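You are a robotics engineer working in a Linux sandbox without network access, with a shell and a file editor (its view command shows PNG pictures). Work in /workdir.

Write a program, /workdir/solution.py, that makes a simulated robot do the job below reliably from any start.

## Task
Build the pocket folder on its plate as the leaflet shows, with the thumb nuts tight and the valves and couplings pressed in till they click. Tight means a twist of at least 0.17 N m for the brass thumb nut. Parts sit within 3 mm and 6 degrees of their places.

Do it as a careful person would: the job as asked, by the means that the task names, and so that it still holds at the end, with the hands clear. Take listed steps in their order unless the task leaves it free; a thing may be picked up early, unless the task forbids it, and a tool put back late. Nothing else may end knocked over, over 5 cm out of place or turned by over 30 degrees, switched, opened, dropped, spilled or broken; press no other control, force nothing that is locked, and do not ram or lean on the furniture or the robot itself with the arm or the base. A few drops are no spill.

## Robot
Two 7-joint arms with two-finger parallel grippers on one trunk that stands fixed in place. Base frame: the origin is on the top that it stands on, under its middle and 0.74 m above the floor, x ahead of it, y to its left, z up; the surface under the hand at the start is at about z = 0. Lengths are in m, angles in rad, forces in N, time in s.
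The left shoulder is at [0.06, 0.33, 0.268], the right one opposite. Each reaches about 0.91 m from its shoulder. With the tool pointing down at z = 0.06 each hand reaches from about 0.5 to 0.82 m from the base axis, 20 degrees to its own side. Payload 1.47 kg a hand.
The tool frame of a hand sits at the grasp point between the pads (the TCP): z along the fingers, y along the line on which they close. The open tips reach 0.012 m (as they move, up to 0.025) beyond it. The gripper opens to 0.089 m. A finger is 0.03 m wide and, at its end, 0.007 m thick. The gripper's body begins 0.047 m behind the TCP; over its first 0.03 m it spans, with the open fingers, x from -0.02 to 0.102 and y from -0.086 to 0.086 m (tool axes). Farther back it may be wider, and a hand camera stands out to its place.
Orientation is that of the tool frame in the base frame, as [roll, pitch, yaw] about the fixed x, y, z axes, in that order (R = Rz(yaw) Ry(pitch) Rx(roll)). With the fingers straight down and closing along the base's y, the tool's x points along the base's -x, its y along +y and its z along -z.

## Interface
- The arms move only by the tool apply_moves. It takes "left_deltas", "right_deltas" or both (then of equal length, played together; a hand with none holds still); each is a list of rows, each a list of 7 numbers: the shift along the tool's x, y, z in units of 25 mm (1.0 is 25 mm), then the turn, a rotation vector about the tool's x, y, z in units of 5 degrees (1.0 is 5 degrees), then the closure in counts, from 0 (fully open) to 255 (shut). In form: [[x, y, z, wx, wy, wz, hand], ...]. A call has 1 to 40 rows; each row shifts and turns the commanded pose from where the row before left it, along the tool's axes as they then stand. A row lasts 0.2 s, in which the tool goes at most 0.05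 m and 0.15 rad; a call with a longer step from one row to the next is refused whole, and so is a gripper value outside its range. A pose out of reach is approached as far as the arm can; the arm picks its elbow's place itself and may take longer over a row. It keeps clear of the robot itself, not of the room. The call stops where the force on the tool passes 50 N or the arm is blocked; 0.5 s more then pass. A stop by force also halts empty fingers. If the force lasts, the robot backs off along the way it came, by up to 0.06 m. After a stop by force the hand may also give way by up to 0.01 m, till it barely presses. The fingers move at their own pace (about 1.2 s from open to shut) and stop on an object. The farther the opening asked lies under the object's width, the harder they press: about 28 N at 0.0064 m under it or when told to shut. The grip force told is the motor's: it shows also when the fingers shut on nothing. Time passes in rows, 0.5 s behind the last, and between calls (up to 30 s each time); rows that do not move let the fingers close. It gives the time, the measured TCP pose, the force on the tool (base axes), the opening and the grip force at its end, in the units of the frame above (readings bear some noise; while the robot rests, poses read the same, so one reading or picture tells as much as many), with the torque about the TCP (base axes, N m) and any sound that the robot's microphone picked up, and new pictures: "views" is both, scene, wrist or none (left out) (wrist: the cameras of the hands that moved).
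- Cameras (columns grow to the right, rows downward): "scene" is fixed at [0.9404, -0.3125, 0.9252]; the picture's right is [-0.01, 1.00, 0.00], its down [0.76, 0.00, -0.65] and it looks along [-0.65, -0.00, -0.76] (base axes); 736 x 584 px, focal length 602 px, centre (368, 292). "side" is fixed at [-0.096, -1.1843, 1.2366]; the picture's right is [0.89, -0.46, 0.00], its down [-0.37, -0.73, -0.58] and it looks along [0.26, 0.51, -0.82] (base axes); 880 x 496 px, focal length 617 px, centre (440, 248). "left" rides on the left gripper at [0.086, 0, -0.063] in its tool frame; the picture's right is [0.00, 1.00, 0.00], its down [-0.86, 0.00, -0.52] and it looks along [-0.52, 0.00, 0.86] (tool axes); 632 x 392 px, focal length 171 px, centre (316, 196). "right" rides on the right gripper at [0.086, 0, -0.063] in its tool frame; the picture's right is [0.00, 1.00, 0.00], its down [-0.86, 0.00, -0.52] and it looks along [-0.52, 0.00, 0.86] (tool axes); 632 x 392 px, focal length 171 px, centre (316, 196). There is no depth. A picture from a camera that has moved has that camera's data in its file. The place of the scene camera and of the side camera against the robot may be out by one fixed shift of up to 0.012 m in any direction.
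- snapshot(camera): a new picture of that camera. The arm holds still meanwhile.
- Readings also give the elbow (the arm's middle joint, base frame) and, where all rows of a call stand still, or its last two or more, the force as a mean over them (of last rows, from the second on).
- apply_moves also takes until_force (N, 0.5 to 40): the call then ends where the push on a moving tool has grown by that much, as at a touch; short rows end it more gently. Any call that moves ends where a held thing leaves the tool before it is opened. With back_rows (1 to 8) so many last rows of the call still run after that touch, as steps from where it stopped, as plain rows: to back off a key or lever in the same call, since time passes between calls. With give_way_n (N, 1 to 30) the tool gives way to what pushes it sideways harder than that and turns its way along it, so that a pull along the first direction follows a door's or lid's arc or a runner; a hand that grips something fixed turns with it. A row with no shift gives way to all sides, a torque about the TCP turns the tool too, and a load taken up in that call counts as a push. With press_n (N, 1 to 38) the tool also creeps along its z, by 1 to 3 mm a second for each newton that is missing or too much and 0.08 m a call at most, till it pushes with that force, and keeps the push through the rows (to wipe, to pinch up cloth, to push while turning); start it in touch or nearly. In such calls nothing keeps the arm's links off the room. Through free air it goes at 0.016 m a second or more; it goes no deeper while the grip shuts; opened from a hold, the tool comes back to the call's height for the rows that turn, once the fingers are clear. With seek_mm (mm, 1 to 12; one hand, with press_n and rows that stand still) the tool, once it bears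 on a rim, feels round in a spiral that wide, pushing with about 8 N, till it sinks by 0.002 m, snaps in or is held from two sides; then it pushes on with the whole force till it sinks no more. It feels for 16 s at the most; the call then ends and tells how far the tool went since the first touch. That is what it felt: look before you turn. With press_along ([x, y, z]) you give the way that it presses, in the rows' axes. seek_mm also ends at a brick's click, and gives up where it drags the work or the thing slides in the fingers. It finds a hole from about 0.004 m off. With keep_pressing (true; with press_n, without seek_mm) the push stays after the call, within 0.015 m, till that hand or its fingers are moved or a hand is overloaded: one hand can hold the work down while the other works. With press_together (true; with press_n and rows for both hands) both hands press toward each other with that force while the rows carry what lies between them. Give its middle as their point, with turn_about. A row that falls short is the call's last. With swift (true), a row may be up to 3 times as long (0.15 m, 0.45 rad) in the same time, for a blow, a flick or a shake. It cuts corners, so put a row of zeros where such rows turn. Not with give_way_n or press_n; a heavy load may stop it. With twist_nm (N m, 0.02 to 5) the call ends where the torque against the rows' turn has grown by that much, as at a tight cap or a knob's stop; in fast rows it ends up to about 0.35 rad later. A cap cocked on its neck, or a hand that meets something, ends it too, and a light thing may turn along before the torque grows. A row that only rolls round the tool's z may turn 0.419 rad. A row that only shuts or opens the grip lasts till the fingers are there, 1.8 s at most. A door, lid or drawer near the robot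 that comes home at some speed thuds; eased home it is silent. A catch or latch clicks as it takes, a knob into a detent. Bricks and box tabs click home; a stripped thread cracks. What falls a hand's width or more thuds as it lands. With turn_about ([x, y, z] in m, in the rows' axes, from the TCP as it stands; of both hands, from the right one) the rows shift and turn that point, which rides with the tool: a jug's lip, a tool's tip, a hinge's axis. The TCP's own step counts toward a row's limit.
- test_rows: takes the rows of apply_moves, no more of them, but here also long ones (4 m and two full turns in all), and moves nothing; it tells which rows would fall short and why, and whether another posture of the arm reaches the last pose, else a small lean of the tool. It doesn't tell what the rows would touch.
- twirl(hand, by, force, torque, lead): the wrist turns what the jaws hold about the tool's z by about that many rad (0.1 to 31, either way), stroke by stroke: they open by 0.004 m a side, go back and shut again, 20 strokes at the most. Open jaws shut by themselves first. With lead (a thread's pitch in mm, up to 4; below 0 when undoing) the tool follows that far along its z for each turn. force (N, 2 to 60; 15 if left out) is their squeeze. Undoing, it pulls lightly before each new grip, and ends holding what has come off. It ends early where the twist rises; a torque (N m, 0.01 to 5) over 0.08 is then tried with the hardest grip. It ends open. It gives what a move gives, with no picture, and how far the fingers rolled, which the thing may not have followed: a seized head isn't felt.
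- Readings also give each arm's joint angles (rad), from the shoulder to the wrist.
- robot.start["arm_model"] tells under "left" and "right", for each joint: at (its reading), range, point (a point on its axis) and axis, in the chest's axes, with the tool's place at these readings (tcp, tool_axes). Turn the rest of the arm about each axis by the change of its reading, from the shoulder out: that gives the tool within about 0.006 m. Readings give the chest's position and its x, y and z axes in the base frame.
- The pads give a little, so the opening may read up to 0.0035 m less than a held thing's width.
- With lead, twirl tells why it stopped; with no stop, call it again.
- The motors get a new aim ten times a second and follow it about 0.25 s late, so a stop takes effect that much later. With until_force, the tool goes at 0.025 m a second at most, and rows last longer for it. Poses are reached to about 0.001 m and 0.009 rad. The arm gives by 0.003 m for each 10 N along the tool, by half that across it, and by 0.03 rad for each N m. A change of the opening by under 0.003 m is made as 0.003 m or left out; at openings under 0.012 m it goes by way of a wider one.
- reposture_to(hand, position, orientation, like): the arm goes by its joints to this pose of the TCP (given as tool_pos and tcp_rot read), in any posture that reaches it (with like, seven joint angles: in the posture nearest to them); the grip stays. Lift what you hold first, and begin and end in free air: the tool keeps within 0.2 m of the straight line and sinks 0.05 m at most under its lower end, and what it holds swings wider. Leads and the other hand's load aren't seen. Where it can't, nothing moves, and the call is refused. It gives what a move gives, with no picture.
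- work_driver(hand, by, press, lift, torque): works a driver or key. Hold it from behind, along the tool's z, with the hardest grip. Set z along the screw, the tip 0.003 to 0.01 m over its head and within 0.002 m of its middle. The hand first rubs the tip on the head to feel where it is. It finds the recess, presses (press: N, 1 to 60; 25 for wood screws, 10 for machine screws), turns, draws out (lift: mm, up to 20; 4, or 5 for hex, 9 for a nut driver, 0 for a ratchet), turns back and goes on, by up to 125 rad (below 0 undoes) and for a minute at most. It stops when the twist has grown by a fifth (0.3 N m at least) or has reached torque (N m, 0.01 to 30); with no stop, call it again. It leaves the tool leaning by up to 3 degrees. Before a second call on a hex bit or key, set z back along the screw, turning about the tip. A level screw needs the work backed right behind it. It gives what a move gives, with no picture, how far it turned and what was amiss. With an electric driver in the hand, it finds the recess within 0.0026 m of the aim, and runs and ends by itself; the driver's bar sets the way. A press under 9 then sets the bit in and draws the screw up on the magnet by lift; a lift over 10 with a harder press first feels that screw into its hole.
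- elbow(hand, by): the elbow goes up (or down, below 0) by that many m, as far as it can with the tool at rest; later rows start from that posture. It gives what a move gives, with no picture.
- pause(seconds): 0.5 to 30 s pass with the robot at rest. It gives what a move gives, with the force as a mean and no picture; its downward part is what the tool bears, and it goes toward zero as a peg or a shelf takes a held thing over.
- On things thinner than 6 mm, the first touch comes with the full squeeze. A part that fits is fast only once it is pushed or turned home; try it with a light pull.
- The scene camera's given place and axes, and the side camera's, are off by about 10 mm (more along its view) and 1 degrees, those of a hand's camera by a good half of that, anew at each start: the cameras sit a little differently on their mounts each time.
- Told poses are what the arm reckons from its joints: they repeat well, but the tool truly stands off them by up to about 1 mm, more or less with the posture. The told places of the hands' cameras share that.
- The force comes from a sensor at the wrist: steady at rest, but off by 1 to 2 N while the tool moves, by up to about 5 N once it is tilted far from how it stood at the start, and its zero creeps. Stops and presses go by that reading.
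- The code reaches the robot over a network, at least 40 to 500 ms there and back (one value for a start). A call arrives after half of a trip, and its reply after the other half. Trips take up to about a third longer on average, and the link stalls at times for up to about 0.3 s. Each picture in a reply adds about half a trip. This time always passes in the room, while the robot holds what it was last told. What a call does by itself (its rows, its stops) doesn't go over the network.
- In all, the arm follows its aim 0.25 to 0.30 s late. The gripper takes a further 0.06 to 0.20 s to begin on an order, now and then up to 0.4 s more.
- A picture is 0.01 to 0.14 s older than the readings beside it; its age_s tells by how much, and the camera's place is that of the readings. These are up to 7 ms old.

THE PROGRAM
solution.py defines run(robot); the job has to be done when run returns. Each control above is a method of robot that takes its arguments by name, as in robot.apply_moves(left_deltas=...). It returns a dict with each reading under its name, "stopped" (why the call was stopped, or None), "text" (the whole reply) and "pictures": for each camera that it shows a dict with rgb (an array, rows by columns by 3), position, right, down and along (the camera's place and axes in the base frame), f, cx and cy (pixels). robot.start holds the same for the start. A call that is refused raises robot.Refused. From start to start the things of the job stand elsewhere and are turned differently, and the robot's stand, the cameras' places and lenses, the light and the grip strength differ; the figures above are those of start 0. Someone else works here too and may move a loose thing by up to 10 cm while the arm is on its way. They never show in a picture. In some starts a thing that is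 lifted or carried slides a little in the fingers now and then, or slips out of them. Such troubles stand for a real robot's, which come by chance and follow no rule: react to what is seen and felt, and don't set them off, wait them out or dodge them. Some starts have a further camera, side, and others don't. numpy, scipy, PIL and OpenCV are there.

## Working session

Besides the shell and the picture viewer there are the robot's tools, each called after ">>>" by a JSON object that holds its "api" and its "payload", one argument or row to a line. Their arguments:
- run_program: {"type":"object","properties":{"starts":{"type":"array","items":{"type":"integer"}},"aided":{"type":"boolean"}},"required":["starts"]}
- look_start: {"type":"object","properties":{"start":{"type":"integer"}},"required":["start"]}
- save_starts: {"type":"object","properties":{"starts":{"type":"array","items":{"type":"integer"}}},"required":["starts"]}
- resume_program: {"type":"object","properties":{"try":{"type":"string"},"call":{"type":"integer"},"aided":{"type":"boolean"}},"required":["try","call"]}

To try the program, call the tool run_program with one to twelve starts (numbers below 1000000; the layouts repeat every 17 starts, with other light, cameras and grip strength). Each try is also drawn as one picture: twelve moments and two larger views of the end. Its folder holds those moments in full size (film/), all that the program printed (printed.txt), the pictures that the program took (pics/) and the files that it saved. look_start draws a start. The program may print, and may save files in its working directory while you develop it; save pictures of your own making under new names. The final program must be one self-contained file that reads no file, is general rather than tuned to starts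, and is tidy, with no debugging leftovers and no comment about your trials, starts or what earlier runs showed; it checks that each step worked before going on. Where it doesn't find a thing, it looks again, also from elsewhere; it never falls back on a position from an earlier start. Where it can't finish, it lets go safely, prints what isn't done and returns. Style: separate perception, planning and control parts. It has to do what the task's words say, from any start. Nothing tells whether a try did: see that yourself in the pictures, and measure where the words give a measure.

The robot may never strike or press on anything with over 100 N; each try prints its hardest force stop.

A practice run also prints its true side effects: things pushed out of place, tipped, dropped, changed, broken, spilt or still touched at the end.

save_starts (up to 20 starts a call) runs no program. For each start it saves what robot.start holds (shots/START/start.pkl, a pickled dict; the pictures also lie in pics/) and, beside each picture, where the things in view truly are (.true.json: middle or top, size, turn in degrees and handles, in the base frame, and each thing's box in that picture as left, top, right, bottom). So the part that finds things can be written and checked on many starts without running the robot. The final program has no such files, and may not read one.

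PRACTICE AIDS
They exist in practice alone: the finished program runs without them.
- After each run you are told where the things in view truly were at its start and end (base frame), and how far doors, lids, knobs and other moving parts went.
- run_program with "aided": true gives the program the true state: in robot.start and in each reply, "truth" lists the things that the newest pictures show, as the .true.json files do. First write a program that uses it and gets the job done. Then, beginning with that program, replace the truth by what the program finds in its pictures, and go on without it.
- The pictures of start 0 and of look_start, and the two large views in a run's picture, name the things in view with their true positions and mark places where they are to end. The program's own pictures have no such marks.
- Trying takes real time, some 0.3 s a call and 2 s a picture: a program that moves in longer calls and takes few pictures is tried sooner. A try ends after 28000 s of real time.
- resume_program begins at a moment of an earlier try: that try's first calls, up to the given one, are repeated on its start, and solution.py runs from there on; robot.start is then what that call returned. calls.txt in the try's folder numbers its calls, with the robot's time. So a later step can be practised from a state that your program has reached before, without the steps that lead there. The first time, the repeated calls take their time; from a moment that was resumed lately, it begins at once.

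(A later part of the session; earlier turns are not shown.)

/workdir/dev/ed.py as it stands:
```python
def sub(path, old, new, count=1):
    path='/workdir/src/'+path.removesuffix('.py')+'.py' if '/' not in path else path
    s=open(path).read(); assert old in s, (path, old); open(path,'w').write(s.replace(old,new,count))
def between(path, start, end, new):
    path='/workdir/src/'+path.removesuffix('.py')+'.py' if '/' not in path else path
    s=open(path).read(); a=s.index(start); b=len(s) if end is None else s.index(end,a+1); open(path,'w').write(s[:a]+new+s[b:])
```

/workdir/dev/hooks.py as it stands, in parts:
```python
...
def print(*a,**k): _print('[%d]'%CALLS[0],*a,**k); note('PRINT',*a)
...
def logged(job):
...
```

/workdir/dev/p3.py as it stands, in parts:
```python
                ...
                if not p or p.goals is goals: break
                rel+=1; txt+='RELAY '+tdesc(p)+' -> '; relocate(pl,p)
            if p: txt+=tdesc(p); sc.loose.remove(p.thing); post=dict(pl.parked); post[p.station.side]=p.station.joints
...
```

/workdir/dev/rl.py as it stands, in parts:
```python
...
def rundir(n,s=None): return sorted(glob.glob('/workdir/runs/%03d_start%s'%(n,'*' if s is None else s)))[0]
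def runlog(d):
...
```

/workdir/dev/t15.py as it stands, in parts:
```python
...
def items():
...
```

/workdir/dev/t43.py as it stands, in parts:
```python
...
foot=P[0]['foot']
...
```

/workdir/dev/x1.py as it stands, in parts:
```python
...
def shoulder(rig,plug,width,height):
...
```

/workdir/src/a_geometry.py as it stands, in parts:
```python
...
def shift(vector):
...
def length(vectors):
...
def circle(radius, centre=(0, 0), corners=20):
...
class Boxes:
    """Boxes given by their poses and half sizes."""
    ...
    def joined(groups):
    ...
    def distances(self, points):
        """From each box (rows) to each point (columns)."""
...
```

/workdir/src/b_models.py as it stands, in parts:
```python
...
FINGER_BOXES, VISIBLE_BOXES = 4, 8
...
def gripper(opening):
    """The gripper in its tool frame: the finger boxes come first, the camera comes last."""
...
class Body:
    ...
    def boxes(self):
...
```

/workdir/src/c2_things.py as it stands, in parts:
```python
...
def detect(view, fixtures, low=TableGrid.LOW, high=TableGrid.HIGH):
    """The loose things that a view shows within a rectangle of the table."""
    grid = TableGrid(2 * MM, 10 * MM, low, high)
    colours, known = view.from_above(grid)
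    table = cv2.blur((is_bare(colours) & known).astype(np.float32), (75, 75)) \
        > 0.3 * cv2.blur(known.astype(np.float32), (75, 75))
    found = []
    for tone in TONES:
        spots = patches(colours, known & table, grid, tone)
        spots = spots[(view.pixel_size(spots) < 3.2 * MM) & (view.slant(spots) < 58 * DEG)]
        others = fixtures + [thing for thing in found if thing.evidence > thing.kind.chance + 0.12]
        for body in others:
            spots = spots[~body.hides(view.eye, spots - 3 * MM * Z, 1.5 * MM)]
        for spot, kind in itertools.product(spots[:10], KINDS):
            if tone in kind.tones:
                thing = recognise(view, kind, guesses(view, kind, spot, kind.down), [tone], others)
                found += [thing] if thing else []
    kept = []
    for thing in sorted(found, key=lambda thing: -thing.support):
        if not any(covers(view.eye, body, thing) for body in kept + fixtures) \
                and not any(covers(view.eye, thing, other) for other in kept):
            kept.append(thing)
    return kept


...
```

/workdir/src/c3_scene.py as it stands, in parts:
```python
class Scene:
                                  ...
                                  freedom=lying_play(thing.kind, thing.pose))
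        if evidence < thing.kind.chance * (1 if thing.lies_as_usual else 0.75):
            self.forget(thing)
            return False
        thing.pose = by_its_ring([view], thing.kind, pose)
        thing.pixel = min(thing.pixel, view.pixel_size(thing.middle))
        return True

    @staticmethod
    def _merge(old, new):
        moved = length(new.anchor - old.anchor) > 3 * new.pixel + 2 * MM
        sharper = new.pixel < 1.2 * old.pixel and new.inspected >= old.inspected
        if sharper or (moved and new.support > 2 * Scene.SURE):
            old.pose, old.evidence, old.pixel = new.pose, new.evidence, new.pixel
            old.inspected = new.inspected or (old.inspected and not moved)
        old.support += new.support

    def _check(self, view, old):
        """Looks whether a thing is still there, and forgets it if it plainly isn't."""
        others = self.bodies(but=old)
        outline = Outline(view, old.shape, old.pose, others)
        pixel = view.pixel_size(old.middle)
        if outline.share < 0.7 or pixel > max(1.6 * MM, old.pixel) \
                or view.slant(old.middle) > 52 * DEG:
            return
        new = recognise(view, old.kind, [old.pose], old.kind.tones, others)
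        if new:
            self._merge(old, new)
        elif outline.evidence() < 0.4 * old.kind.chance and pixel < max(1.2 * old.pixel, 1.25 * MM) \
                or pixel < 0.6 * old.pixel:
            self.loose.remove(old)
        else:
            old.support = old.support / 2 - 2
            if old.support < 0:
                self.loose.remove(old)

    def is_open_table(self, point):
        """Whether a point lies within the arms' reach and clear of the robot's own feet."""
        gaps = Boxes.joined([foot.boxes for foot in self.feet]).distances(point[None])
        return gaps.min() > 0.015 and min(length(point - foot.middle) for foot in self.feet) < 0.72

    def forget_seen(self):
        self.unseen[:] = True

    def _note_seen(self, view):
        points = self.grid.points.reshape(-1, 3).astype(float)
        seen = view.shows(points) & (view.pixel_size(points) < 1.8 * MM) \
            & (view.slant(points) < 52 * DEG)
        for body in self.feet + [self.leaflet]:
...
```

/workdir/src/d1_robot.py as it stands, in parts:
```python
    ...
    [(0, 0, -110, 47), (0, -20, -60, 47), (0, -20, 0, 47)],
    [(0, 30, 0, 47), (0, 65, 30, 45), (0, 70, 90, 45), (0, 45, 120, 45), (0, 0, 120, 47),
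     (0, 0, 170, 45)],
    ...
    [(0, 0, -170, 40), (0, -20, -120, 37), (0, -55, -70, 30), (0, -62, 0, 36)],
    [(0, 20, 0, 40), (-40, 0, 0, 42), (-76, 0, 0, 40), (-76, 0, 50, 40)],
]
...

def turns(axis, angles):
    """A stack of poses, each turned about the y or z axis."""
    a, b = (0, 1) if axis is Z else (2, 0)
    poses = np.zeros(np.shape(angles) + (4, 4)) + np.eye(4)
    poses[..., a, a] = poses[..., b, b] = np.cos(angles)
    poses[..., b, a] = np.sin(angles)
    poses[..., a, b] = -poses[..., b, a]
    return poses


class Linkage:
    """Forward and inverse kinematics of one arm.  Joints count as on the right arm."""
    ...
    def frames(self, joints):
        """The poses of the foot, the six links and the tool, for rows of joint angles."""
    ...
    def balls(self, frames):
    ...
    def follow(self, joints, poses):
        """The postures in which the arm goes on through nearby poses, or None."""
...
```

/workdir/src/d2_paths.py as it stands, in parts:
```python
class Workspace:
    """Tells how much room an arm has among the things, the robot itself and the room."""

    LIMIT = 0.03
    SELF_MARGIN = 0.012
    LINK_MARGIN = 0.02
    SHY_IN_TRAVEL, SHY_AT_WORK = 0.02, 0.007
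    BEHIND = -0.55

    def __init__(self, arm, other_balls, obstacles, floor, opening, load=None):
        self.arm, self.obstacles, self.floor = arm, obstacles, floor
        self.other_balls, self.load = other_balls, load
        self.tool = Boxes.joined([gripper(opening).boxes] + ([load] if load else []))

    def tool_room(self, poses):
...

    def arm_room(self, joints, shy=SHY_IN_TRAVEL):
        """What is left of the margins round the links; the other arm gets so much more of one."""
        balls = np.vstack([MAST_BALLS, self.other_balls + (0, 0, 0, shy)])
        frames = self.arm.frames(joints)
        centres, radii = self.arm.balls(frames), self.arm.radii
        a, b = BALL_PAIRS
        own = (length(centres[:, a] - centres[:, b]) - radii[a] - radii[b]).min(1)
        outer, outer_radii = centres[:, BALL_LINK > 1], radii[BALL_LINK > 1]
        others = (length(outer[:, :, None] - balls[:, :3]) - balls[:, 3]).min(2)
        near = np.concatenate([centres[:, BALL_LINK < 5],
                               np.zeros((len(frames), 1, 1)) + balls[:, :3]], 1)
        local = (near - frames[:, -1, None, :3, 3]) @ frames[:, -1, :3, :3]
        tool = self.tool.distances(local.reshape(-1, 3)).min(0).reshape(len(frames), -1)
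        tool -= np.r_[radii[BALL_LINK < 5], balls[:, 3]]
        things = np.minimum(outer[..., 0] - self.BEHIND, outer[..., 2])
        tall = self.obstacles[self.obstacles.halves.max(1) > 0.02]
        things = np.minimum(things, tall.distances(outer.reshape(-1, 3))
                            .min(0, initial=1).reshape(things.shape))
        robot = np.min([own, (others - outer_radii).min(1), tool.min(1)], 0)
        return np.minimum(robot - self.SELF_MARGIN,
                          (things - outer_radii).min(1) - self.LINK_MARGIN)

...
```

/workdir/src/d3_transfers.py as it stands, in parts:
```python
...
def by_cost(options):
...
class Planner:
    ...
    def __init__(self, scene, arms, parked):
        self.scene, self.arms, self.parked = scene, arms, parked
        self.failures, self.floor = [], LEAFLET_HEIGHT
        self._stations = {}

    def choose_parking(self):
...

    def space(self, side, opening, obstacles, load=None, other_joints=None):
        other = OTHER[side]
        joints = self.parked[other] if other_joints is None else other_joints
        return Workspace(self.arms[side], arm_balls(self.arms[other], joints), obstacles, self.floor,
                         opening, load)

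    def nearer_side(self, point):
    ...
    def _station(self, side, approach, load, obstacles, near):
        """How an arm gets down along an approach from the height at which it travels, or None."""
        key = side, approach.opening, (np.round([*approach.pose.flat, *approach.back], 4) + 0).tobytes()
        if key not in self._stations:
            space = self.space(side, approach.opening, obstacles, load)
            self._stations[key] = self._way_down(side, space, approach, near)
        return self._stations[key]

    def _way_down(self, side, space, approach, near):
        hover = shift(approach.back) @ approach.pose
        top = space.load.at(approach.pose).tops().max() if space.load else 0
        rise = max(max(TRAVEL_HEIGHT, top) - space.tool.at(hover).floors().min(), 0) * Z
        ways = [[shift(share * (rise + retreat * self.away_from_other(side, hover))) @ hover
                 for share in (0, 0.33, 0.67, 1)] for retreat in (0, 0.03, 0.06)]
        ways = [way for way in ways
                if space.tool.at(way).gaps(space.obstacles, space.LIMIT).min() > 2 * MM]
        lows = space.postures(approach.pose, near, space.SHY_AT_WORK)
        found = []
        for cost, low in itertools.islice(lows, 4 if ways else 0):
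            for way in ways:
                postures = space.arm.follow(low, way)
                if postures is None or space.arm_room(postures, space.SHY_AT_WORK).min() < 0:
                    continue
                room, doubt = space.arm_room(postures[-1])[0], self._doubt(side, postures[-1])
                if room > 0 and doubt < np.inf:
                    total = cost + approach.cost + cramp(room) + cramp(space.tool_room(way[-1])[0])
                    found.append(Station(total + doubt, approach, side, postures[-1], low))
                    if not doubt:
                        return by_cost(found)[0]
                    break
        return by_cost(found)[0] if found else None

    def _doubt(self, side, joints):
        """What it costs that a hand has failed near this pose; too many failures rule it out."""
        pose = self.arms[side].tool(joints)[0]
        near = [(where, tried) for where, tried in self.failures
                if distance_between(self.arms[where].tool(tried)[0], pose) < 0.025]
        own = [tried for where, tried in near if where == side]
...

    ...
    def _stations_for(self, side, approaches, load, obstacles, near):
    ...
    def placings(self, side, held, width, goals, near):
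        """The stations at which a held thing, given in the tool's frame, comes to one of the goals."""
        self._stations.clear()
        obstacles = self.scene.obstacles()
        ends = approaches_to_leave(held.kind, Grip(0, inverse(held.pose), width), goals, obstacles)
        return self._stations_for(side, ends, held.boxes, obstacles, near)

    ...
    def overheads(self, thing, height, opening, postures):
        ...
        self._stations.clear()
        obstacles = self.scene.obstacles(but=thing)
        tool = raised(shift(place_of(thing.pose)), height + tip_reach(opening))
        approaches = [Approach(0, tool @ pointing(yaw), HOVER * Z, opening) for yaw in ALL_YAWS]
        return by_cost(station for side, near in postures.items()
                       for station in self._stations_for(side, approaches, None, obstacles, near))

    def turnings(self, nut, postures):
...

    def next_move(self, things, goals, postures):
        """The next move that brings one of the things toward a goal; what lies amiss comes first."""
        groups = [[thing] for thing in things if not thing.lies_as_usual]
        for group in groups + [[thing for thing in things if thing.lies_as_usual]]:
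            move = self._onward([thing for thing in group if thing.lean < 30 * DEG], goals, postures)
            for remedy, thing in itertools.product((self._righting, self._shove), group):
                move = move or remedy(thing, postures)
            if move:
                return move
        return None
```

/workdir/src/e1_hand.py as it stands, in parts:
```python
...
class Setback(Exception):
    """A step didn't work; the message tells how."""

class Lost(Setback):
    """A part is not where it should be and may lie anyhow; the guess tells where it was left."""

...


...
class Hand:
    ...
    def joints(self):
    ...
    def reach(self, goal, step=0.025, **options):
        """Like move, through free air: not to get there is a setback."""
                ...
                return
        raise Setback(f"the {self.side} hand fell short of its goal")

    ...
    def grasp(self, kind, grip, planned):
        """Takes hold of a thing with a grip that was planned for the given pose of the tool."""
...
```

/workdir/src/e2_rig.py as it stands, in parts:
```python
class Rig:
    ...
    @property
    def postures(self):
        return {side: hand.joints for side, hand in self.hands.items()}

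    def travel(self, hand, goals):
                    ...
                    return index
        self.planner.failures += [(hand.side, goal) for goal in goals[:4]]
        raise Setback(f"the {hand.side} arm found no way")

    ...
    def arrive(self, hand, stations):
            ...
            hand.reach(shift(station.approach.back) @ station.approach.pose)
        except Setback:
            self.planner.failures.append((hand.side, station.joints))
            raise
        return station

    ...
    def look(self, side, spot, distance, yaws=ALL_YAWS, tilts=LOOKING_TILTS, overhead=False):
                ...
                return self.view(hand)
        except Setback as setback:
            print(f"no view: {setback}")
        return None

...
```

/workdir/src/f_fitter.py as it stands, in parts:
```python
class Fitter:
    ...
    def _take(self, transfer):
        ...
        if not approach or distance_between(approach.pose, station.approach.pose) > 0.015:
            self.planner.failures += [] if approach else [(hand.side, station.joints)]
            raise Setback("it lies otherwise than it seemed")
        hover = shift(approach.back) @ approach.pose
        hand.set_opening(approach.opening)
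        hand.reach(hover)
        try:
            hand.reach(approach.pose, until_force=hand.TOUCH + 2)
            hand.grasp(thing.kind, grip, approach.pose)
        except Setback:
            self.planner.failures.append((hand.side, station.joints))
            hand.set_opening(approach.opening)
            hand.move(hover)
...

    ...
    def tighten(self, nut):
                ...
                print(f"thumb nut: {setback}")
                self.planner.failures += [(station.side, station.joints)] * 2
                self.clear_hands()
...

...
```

```bash
cd /workdir && cat > /tmp/e.py <<'E'
exec(open('/workdir/dev/ed.py').read())
sub('d1_robot','''[(0, 30, 0, 47), (0, 65, 30, 45),''','''[(0, 30, 0, 47), (0, 62, 0, 48), (0, 65, 35, 45),''')
sub('d1_robot','''

def turns(axis''','''# The robot keeps its grippers out of a collar round each foot that is wider than the foot.
COLLAR_BALLS = MM * np.array(
    [(x, y, z, 8) for x, y in circle(51, (15, 0), 14) for z in (47, 77)] + [(0, 0, z, 53) for z in (108, 138)])


def turns(axis''')
sub('d2_paths','''        self.tool = Boxes.joined([gripper(opening).boxes] + ([load] if load else []))
''','''        self.gripper = gripper(opening).boxes
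        self.tool = Boxes.joined([self.gripper] + ([load] if load else []))
        x, y, _ = arm.shoulder
        self.collars = np.vstack([COLLAR_BALLS + (x, side * y, 0, 0) for side in (1, -1)])
''')
sub('d2_paths','''        things = np.minimum(outer[..., 0]''','''        local = (self.collars[:, :3] - frames[:, -1, None, :3, 3]) @ frames[:, -1, :3, :3]
        collars = self.gripper.distances(local.reshape(-1, 3)).min(0).reshape(len(frames), -1)
        tool = np.c_[tool, collars - self.collars[:, 3]]
        things = np.minimum(outer[..., 0]''')
E
python /tmp/e.py; OMP_NUM_THREADS=1 python dev/t43.py | grep -o "O[+-][0-9]*" | sort | uniq -c | grep "O+" | tr '\n' ' '; cat /tmp/lay.txt | tr '\n' ' '
```

```text
      3 O+0       4 O+1       4 O+10       2 O+12      10 O+13       6 O+2      15 O+4       1 O+9 0 runs/022_start34 1 runs/018_start35 2 runs/029_start53 3 runs/030_start54 4 runs/030_start55 5 runs/030_start56 6 runs/021_start40 7 runs/030_start58 8 runs/030_start59 9 runs/029_start43 10 runs/030_start61 11 runs/029_start45 12 runs/030_start63 13 runs/029_start47 14 runs/029_start48 15 runs/030_start66 16 runs/023_start50 
```

```bash
cd /workdir && cat > /tmp/e.py <<'E'
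exec(open('/workdir/dev/ed.py').read())
sub('d1_robot','''[(0, 30, 0, 47), (0, 62, 0, 48), (0, 65, 35, 45),''','''[(0, 30, 0, 47), (0, 62, 0, 48), (0, 65, 35, 45),''')
sub('d1_robot','''(-76, 0, 0, 40), (-76, 0, 50, 40)]''','''(-76, 0, 0, 44), (-76, 0, 35, 48), (-76, 0, 70, 48)]''')
E
python /tmp/e.py; OMP_NUM_THREADS=1 python dev/t43.py | grep -o "O[+-][0-9]*" | sort | uniq -c | sort -k2.2n | tr -s ' \n' ' '; echo; cp /tmp/lay.txt dev/lay.txt; 
(OMP_NUM_THREADS=1 timeout 550 python dev/p3.py $(awk 'NR%2{print $2}' /tmp/lay.txt) > /tmp/a.txt 2>&1 &  OMP_NUM_THREADS=1 timeout 550 python dev/p3.py $(awk 'NR%2==0{print $2}' /tmp/lay.txt) > /tmp/b.txt 2>&1; wait); cat /tmp/a.txt /tmp/b.txt | cut -c1-220
```

```text
 1 O+6 1 O-11 1 O-19 1 O-43 1 O-52 1 O-57 2 O+10 2 O+2 2 O+8 2 O-12 3 O+4 3 O-13 3 O-14 3 O-15 3 O-23 3 O-4 3 O-40 3 O-5 3 O-50 3 O-6 3 O-64 4 O+1 4 O-2 5 O-7 5 O-9 6 O-17 6 O-56 7 O-3 8 O-16 12 O+9 12 O-0 17 O-8 
34 relays 1 total 13
53 thumb nut left c8.2 tilt0 op12 at [0.086 0.189 0.007] 0.6s
53 relays 5 total 36
55 thumb nut left c8.0 tilt-0 op12 at [0.133 0.097 0.007] 0.5s
55 relays 4 total 26
40 relays 2 total 15
59 short bar left c8.2 tilt-0 op12 at [0.068 0.541 0.013] 0.3s
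59 relays 4 total 28
61 relays 4 total 23
63 cylinder NO PLAN [array([ 0.096, -0.   ,  0.014])] 18.3s
63 relays 5 total 45
48 relays 6 total 42
50 relays 1 total 14
35 relays 3 total 22
54 relays 3 total 23
56 relays 3 total 19
58 relays 4 total 25
43 relays 5 total 28
45 relays 5 total 30
47 relays 4 total 30
66 relays 4 total 20
```

```bash
cd /workdir && cat dev/lib.py; (V=1 OMP_NUM_THREADS=1 python dev/p3.py runs/030_start61 runs/030_start59| grep -E "cylinder|nut" | cut -c1-200 > /tmp/a.txt &  mv src src_new && cp -r bak/src8 src && sleep 0; wait; V=1 OMP_NUM_THREADS=1 python dev/p3.py runs/030_start63 | grep cylinder | cut -c1-200; rm -r src; mv src_new src); cat /tmp/a.txt
```

```text
import glob,pickle,sys,time,json,os
for _f in sorted(glob.glob('/workdir/src/*.py')): exec(compile(open(_f).read(),_f,'exec'))
from PIL import Image
np.set_printoptions(precision=4,suppress=True,linewidth=200)
def save(a,p): Image.fromarray(np.clip(a,0,255).astype(np.uint8)).save(p)
def tile(ims,n):
    ims=list(ims)
    while len(ims)%n: ims.append(ims[0]*0)
    return np.vstack([np.hstack(ims[i:i+n]) for i in range(0,len(ims),n)])
63 cylinder left c1.5 tilt0 op12 at [ 0.328 -0.171  0.015] 0.3s
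63 cylinder left c5.4 tilt0 op12 at [ 0.247 -0.181  0.015] 0.2s
63 cylinder right c1.7 tilt-0 op12 at [ 0.285 -0.065  0.015] 0.2s
63 cylinder RELAY right c12.9 tilt45 op12 at [ 0.096 -0.     0.014] -> right c0.6 tilt0 op12 at [0.053 0.136 0.015] 2.0s
61 cylinder right c1.7 tilt-0 op12 at [ 0.353 -0.362  0.015] 0.2s
61 cylinder left c5.1 tilt-0 op12 at [ 0.053 -0.118  0.015] 0.2s
61 cylinder left c2.0 tilt-0 op12 at [ 0.228 -0.265  0.015] 0.2s
61 cylinder left c2.6 tilt-0 op12 at [ 0.105 -0.203  0.015] 0.4s
61 thumb nut left c2.2 tilt0 op12 at [ 0.283 -0.152  0.007] 0.6s
61 thumb nut right c3.5 tilt-0 op12 at [ 0.242 -0.129  0.007] 0.6s
61 thumb nut right c1.0 tilt-0 op12 at [ 0.471 -0.093  0.007] 0.5s
61 thumb nut right c0.5 tilt0 op12 at [ 0.469 -0.037  0.007] 0.5s
59 cylinder left c1.7 tilt0 op12 at [ 0.309 -0.063  0.015] 0.2s
59 cylinder right c1.6 tilt0 op12 at [ 0.512 -0.281  0.015] 0.3s
59 cylinder right c0.6 tilt0 op12 at [0.073 0.118 0.015] 0.1s
59 cylinder left c0.8 tilt-0 op12 at [ 0.257 -0.164  0.014] 0.0s
59 thumb nut left c1.5 tilt0 op12 at [ 0.303 -0.252  0.007] 0.8s
59 thumb nut right c2.9 tilt-15 op12 at [ 0.611 -0.129  0.007] 1.1s
59 thumb nut right c7.5 tilt-0 op12 at [ 0.189 -0.273  0.007] 0.5s
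59 thumb nut missing 0.2s
```

```bash
cd /workdir && grep -c COLLAR src/d1_robot.py; V=1 OMP_NUM_THREADS=1 python dev/p3.py runs/030_start61 runs/034_start95 runs/034_start93| grep -E "cylinder|nut" | cut -c1-200 | grep -E "RELAY|NO|SHOVE|0.105"; cat dev/top.py | head -20
```

```text
1
61 cylinder left c3.6 tilt-15 op12 at [ 0.105 -0.203  0.015] 1.1s
93 thumb nut NO PLAN [array([0.154, 0.293, 0.007])] 17.3s
def topview(sc,centre,size,extra=(),n=400):
    im=np.full((n,n,3),255,np.uint8)
    for b,col in [(b,(0,0,0)) for b in sc.bodies()]+list(extra):
        for h in b.shape.hulls:
            P=(carry(b.pose,h)[:,:2]-centre[:2])/size*n+n/2; cv2.polylines(im,[cv2.convexHull(P[:,::-1].astype(np.int32))],True,col,1)
    return im
```

```bash
cd /workdir && cat > /tmp/e.py <<'E'
exec(open('/workdir/dev/ed.py').read())
sub('d2_paths','''    """Tells how much room an arm has among the things, the robot itself and the room."""
''','''    """Tells how much room an arm has among the things, the robot itself and the room.

    Daring is taken off the margins toward the other arm and the collars, which the robot guards itself.
    """
''')
sub('d2_paths','''floor, opening, load=None):
        self.arm, self.obstacles, self.floor = arm, obstacles, floor
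        self.other_balls, self.load = other_balls, load
''','''floor, opening, load=None, daring=0.0):
        self.arm, self.obstacles, self.floor = arm, obstacles, floor
        self.other_balls, self.load = other_balls - (0, 0, 0, daring), load
''')
sub('d2_paths','COLLAR_BALLS + (x, side * y, 0, 0)','COLLAR_BALLS + (x, side * y, 0, -daring)')
sub('d3_transfers','''        self._stations = {}
''','''        self._stations, self._daring = {}, 0.0
''')
sub('d3_transfers','''other_joints=None):
        other = OTHER[side]''','''other_joints=None, daring=0.0):
        other = OTHER[side]''')
sub('d3_transfers','''                         opening, load)
''','''                         opening, load, daring)

    def _least_daring(self, attempt):
        """The first thing that an attempt finds as it may come closer and closer to the robot itself."""
        for self._daring in (0.0, 7 * MM, 16 * MM):
            self._stations.clear()
            found = attempt()
            if found:
                break
        return found
''')
sub('d3_transfers','space = self.space(side, approach.opening, obstacles, load)','space = self.space(side, approach.opening, obstacles, load, daring=self._daring)')
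sub('d3_transfers','''        self._stations.clear()
        obstacles = self.scene.obstacles()
        ends =''','''        obstacles = self.scene.obstacles()
        ends =''')
sub('d3_transfers','return self._stations_for(side, ends, held.boxes, obstacles, near)','return self._least_daring(lambda: self._stations_for(side, ends, held.boxes, obstacles, near))')
sub('d3_transfers','''        self._stations.clear()
        obstacles = self.scene.obstacles(but=thing)
        tool =''','''        obstacles = self.scene.obstacles(but=thing)
        tool =''')
sub('d3_transfers','''        return by_cost(station for side, near in postures.items()
                       for station in self._stations_for(side, approaches, None, obstacles, near))
''','''        return self._least_daring(lambda: by_cost(
            station for side, near in postures.items()
            for station in self._stations_for(side, approaches, None, obstacles, near)))
''')
sub('d3_transfers','''    def next_move(self, things, goals, postures):
        """The next move that brings one of the things toward a goal; what lies amiss comes first."""
''','''    def next_move(self, things, goals, postures):
        """The next move that brings one of the things toward a goal, or None."""
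        return self._least_daring(lambda: self._best_move(things, goals, postures))

    def _best_move(self, things, goals, postures):
        """What lies amiss comes first; a thing is only shoved where it can't be taken."""
''')
E
python /tmp/e.py; sed -i 's/return .None. if not p else .%s c%.1f tilt%.0f/&/' dev/p3.py; sed -i "s/rel+=1; txt+='RELAY '+tdesc(p)+' -> '/rel+=1; txt+='RELAY '+tdesc(p)+' dare %.0f -> '%(pl._daring*1000)/" dev/p3.py;  V=1 OMP_NUM_THREADS=1 python dev/p3.py runs/030_start63 runs/034_start95 runs/034_start93| grep -E "cylinder|nut" | cut -c1-200 | grep -E "RELAY|NO|SHOVE|0.105"
```

```text
63 cylinder RELAY left c7.5 tilt58 op12 at [ 0.096 -0.     0.014] dare 7 -> left c0.9 tilt0 op12 at [0.373 0.656 0.015] 19.6s
93 thumb nut RELAY left c13.8 tilt-30 op12 at [0.154 0.293 0.007] dare 7 -> left c0.9 tilt0 op12 at [0.4   0.52  0.007] 24.5s
```

```bash
cd /workdir && cat > dev/t45.py <<'E'
exec(open('/workdir/dev/rl.py').read())
L,V=runlog(rundir(34,93)); arms={s:Linkage(s,L['start']) for s in SIDES}; arm=arms['left']
for v in V:
    if v.call in (651,669,681,695,707,746):
        pose=v.tool.copy(); pose[:3,3]=(0.1683,0.2922,0.0615); J=arm.follow(v.joints['left'],[pose])[0]
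        F=arm.frames(J); C=arm.balls(F)[0]; col=COLLAR_BALLS+np.r_[arm.shoulder[:2],0,0]
        d=length(C[:,None]-col[:,:3])-col[:,3]-arm.radii[:,None]-0.012
        g=gripper(0.036).boxes.at(pose).distances(col[:,:3])-col[:,3]-0.012
        a,b=BALL_PAIRS; own=length(C[a]-C[b])-arm.radii[a]-arm.radii[b]-0.012
        print(v.call,J.round(2),'links',[(k,round(d[BALL_LINK==k].min()/MM)) for k in range(3,7)],'grip',(g.min(1)/MM).round(),'own',round(own.min()/MM),BALL_LINK[a[own.argmin()]],BALL_LINK[b[own.argmin()]],pose[:3,2].round(2),pose[:3,0].round(2),'low',((C[:,2]-arm.radii)[BALL_LINK>1].min()/MM).round())
E
OMP_NUM_THREADS=1 python dev/t45.py
```

```text
681 [ 1.83  1.55 -1.68  2.91  0.98  1.82 -1.14] links [(3, 142), (4, 171), (5, 159), (6, 102)] grip [ 20.  25.   1.   6.  32.  12.  35.  49.  25. 107. 118.] own 15 5 2 [-0.5   0.   -0.87] [ 0.87 -0.   -0.5 ] low 167.0
```

```bash
cd /workdir && cat > /tmp/e.py <<'E'
exec(open('/workdir/dev/ed.py').read())
sub('d3_transfers','''        found = []
        for cost, low in itertools.islice(lows, 4 if ways else 0):
            for way in ways:
                postures = space.arm.follow(low, way)
''','''        way_in = [shift(share * approach.back) @ approach.pose for share in (0.25, 0.5, 0.75)]
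        found = []
        for cost, low in itertools.islice(lows, 4 if ways else 0):
            for way in ways:
                postures = space.arm.follow(low, way_in + way)
''')
E
python /tmp/e.py; V=1 OMP_NUM_THREADS=1 python dev/p3.py runs/030_start63 runs/034_start95 runs/034_start93| grep -E "cylinder|nut" | cut -c1-200 | grep -E "RELAY|NO|SHOVE|0.105"; (OMP_NUM_THREADS=1 timeout 450 python dev/p3.py $(awk 'NR%2{print $2}' /tmp/lay.txt) > /tmp/a.txt 2>&1 &  OMP_NUM_THREADS=1 timeout 450 python dev/p3.py $(awk 'NR%2==0{print $2}' /tmp/lay.txt) > /tmp/b.txt 2>&1; wait); cat /tmp/a.txt /tmp/b.txt | cut -c1-220 | grep -v relays
```

```text
63 cylinder RELAY left c7.5 tilt58 op12 at [ 0.096 -0.     0.014] dare 7 -> left c0.9 tilt0 op12 at [0.373 0.656 0.015] 20.6s
93 thumb nut RELAY left c13.8 tilt-30 op12 at [0.154 0.293 0.007] dare 7 -> left c0.8 tilt0 op12 at [0.4   0.52  0.007] 24.9s
53 thumb nut left c8.2 tilt0 op12 at [0.086 0.189 0.007] 0.6s
55 thumb nut left c8.1 tilt-0 op12 at [0.133 0.097 0.007] 0.6s
59 short bar left c8.2 tilt-0 op12 at [0.068 0.541 0.013] 0.4s
63 cylinder RELAY left c7.5 tilt58 op12 at [ 0.096 -0.     0.014] dare 7 -> left c0.9 tilt0 op12 at [0.373 0.656 0.015] 20.2s
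```

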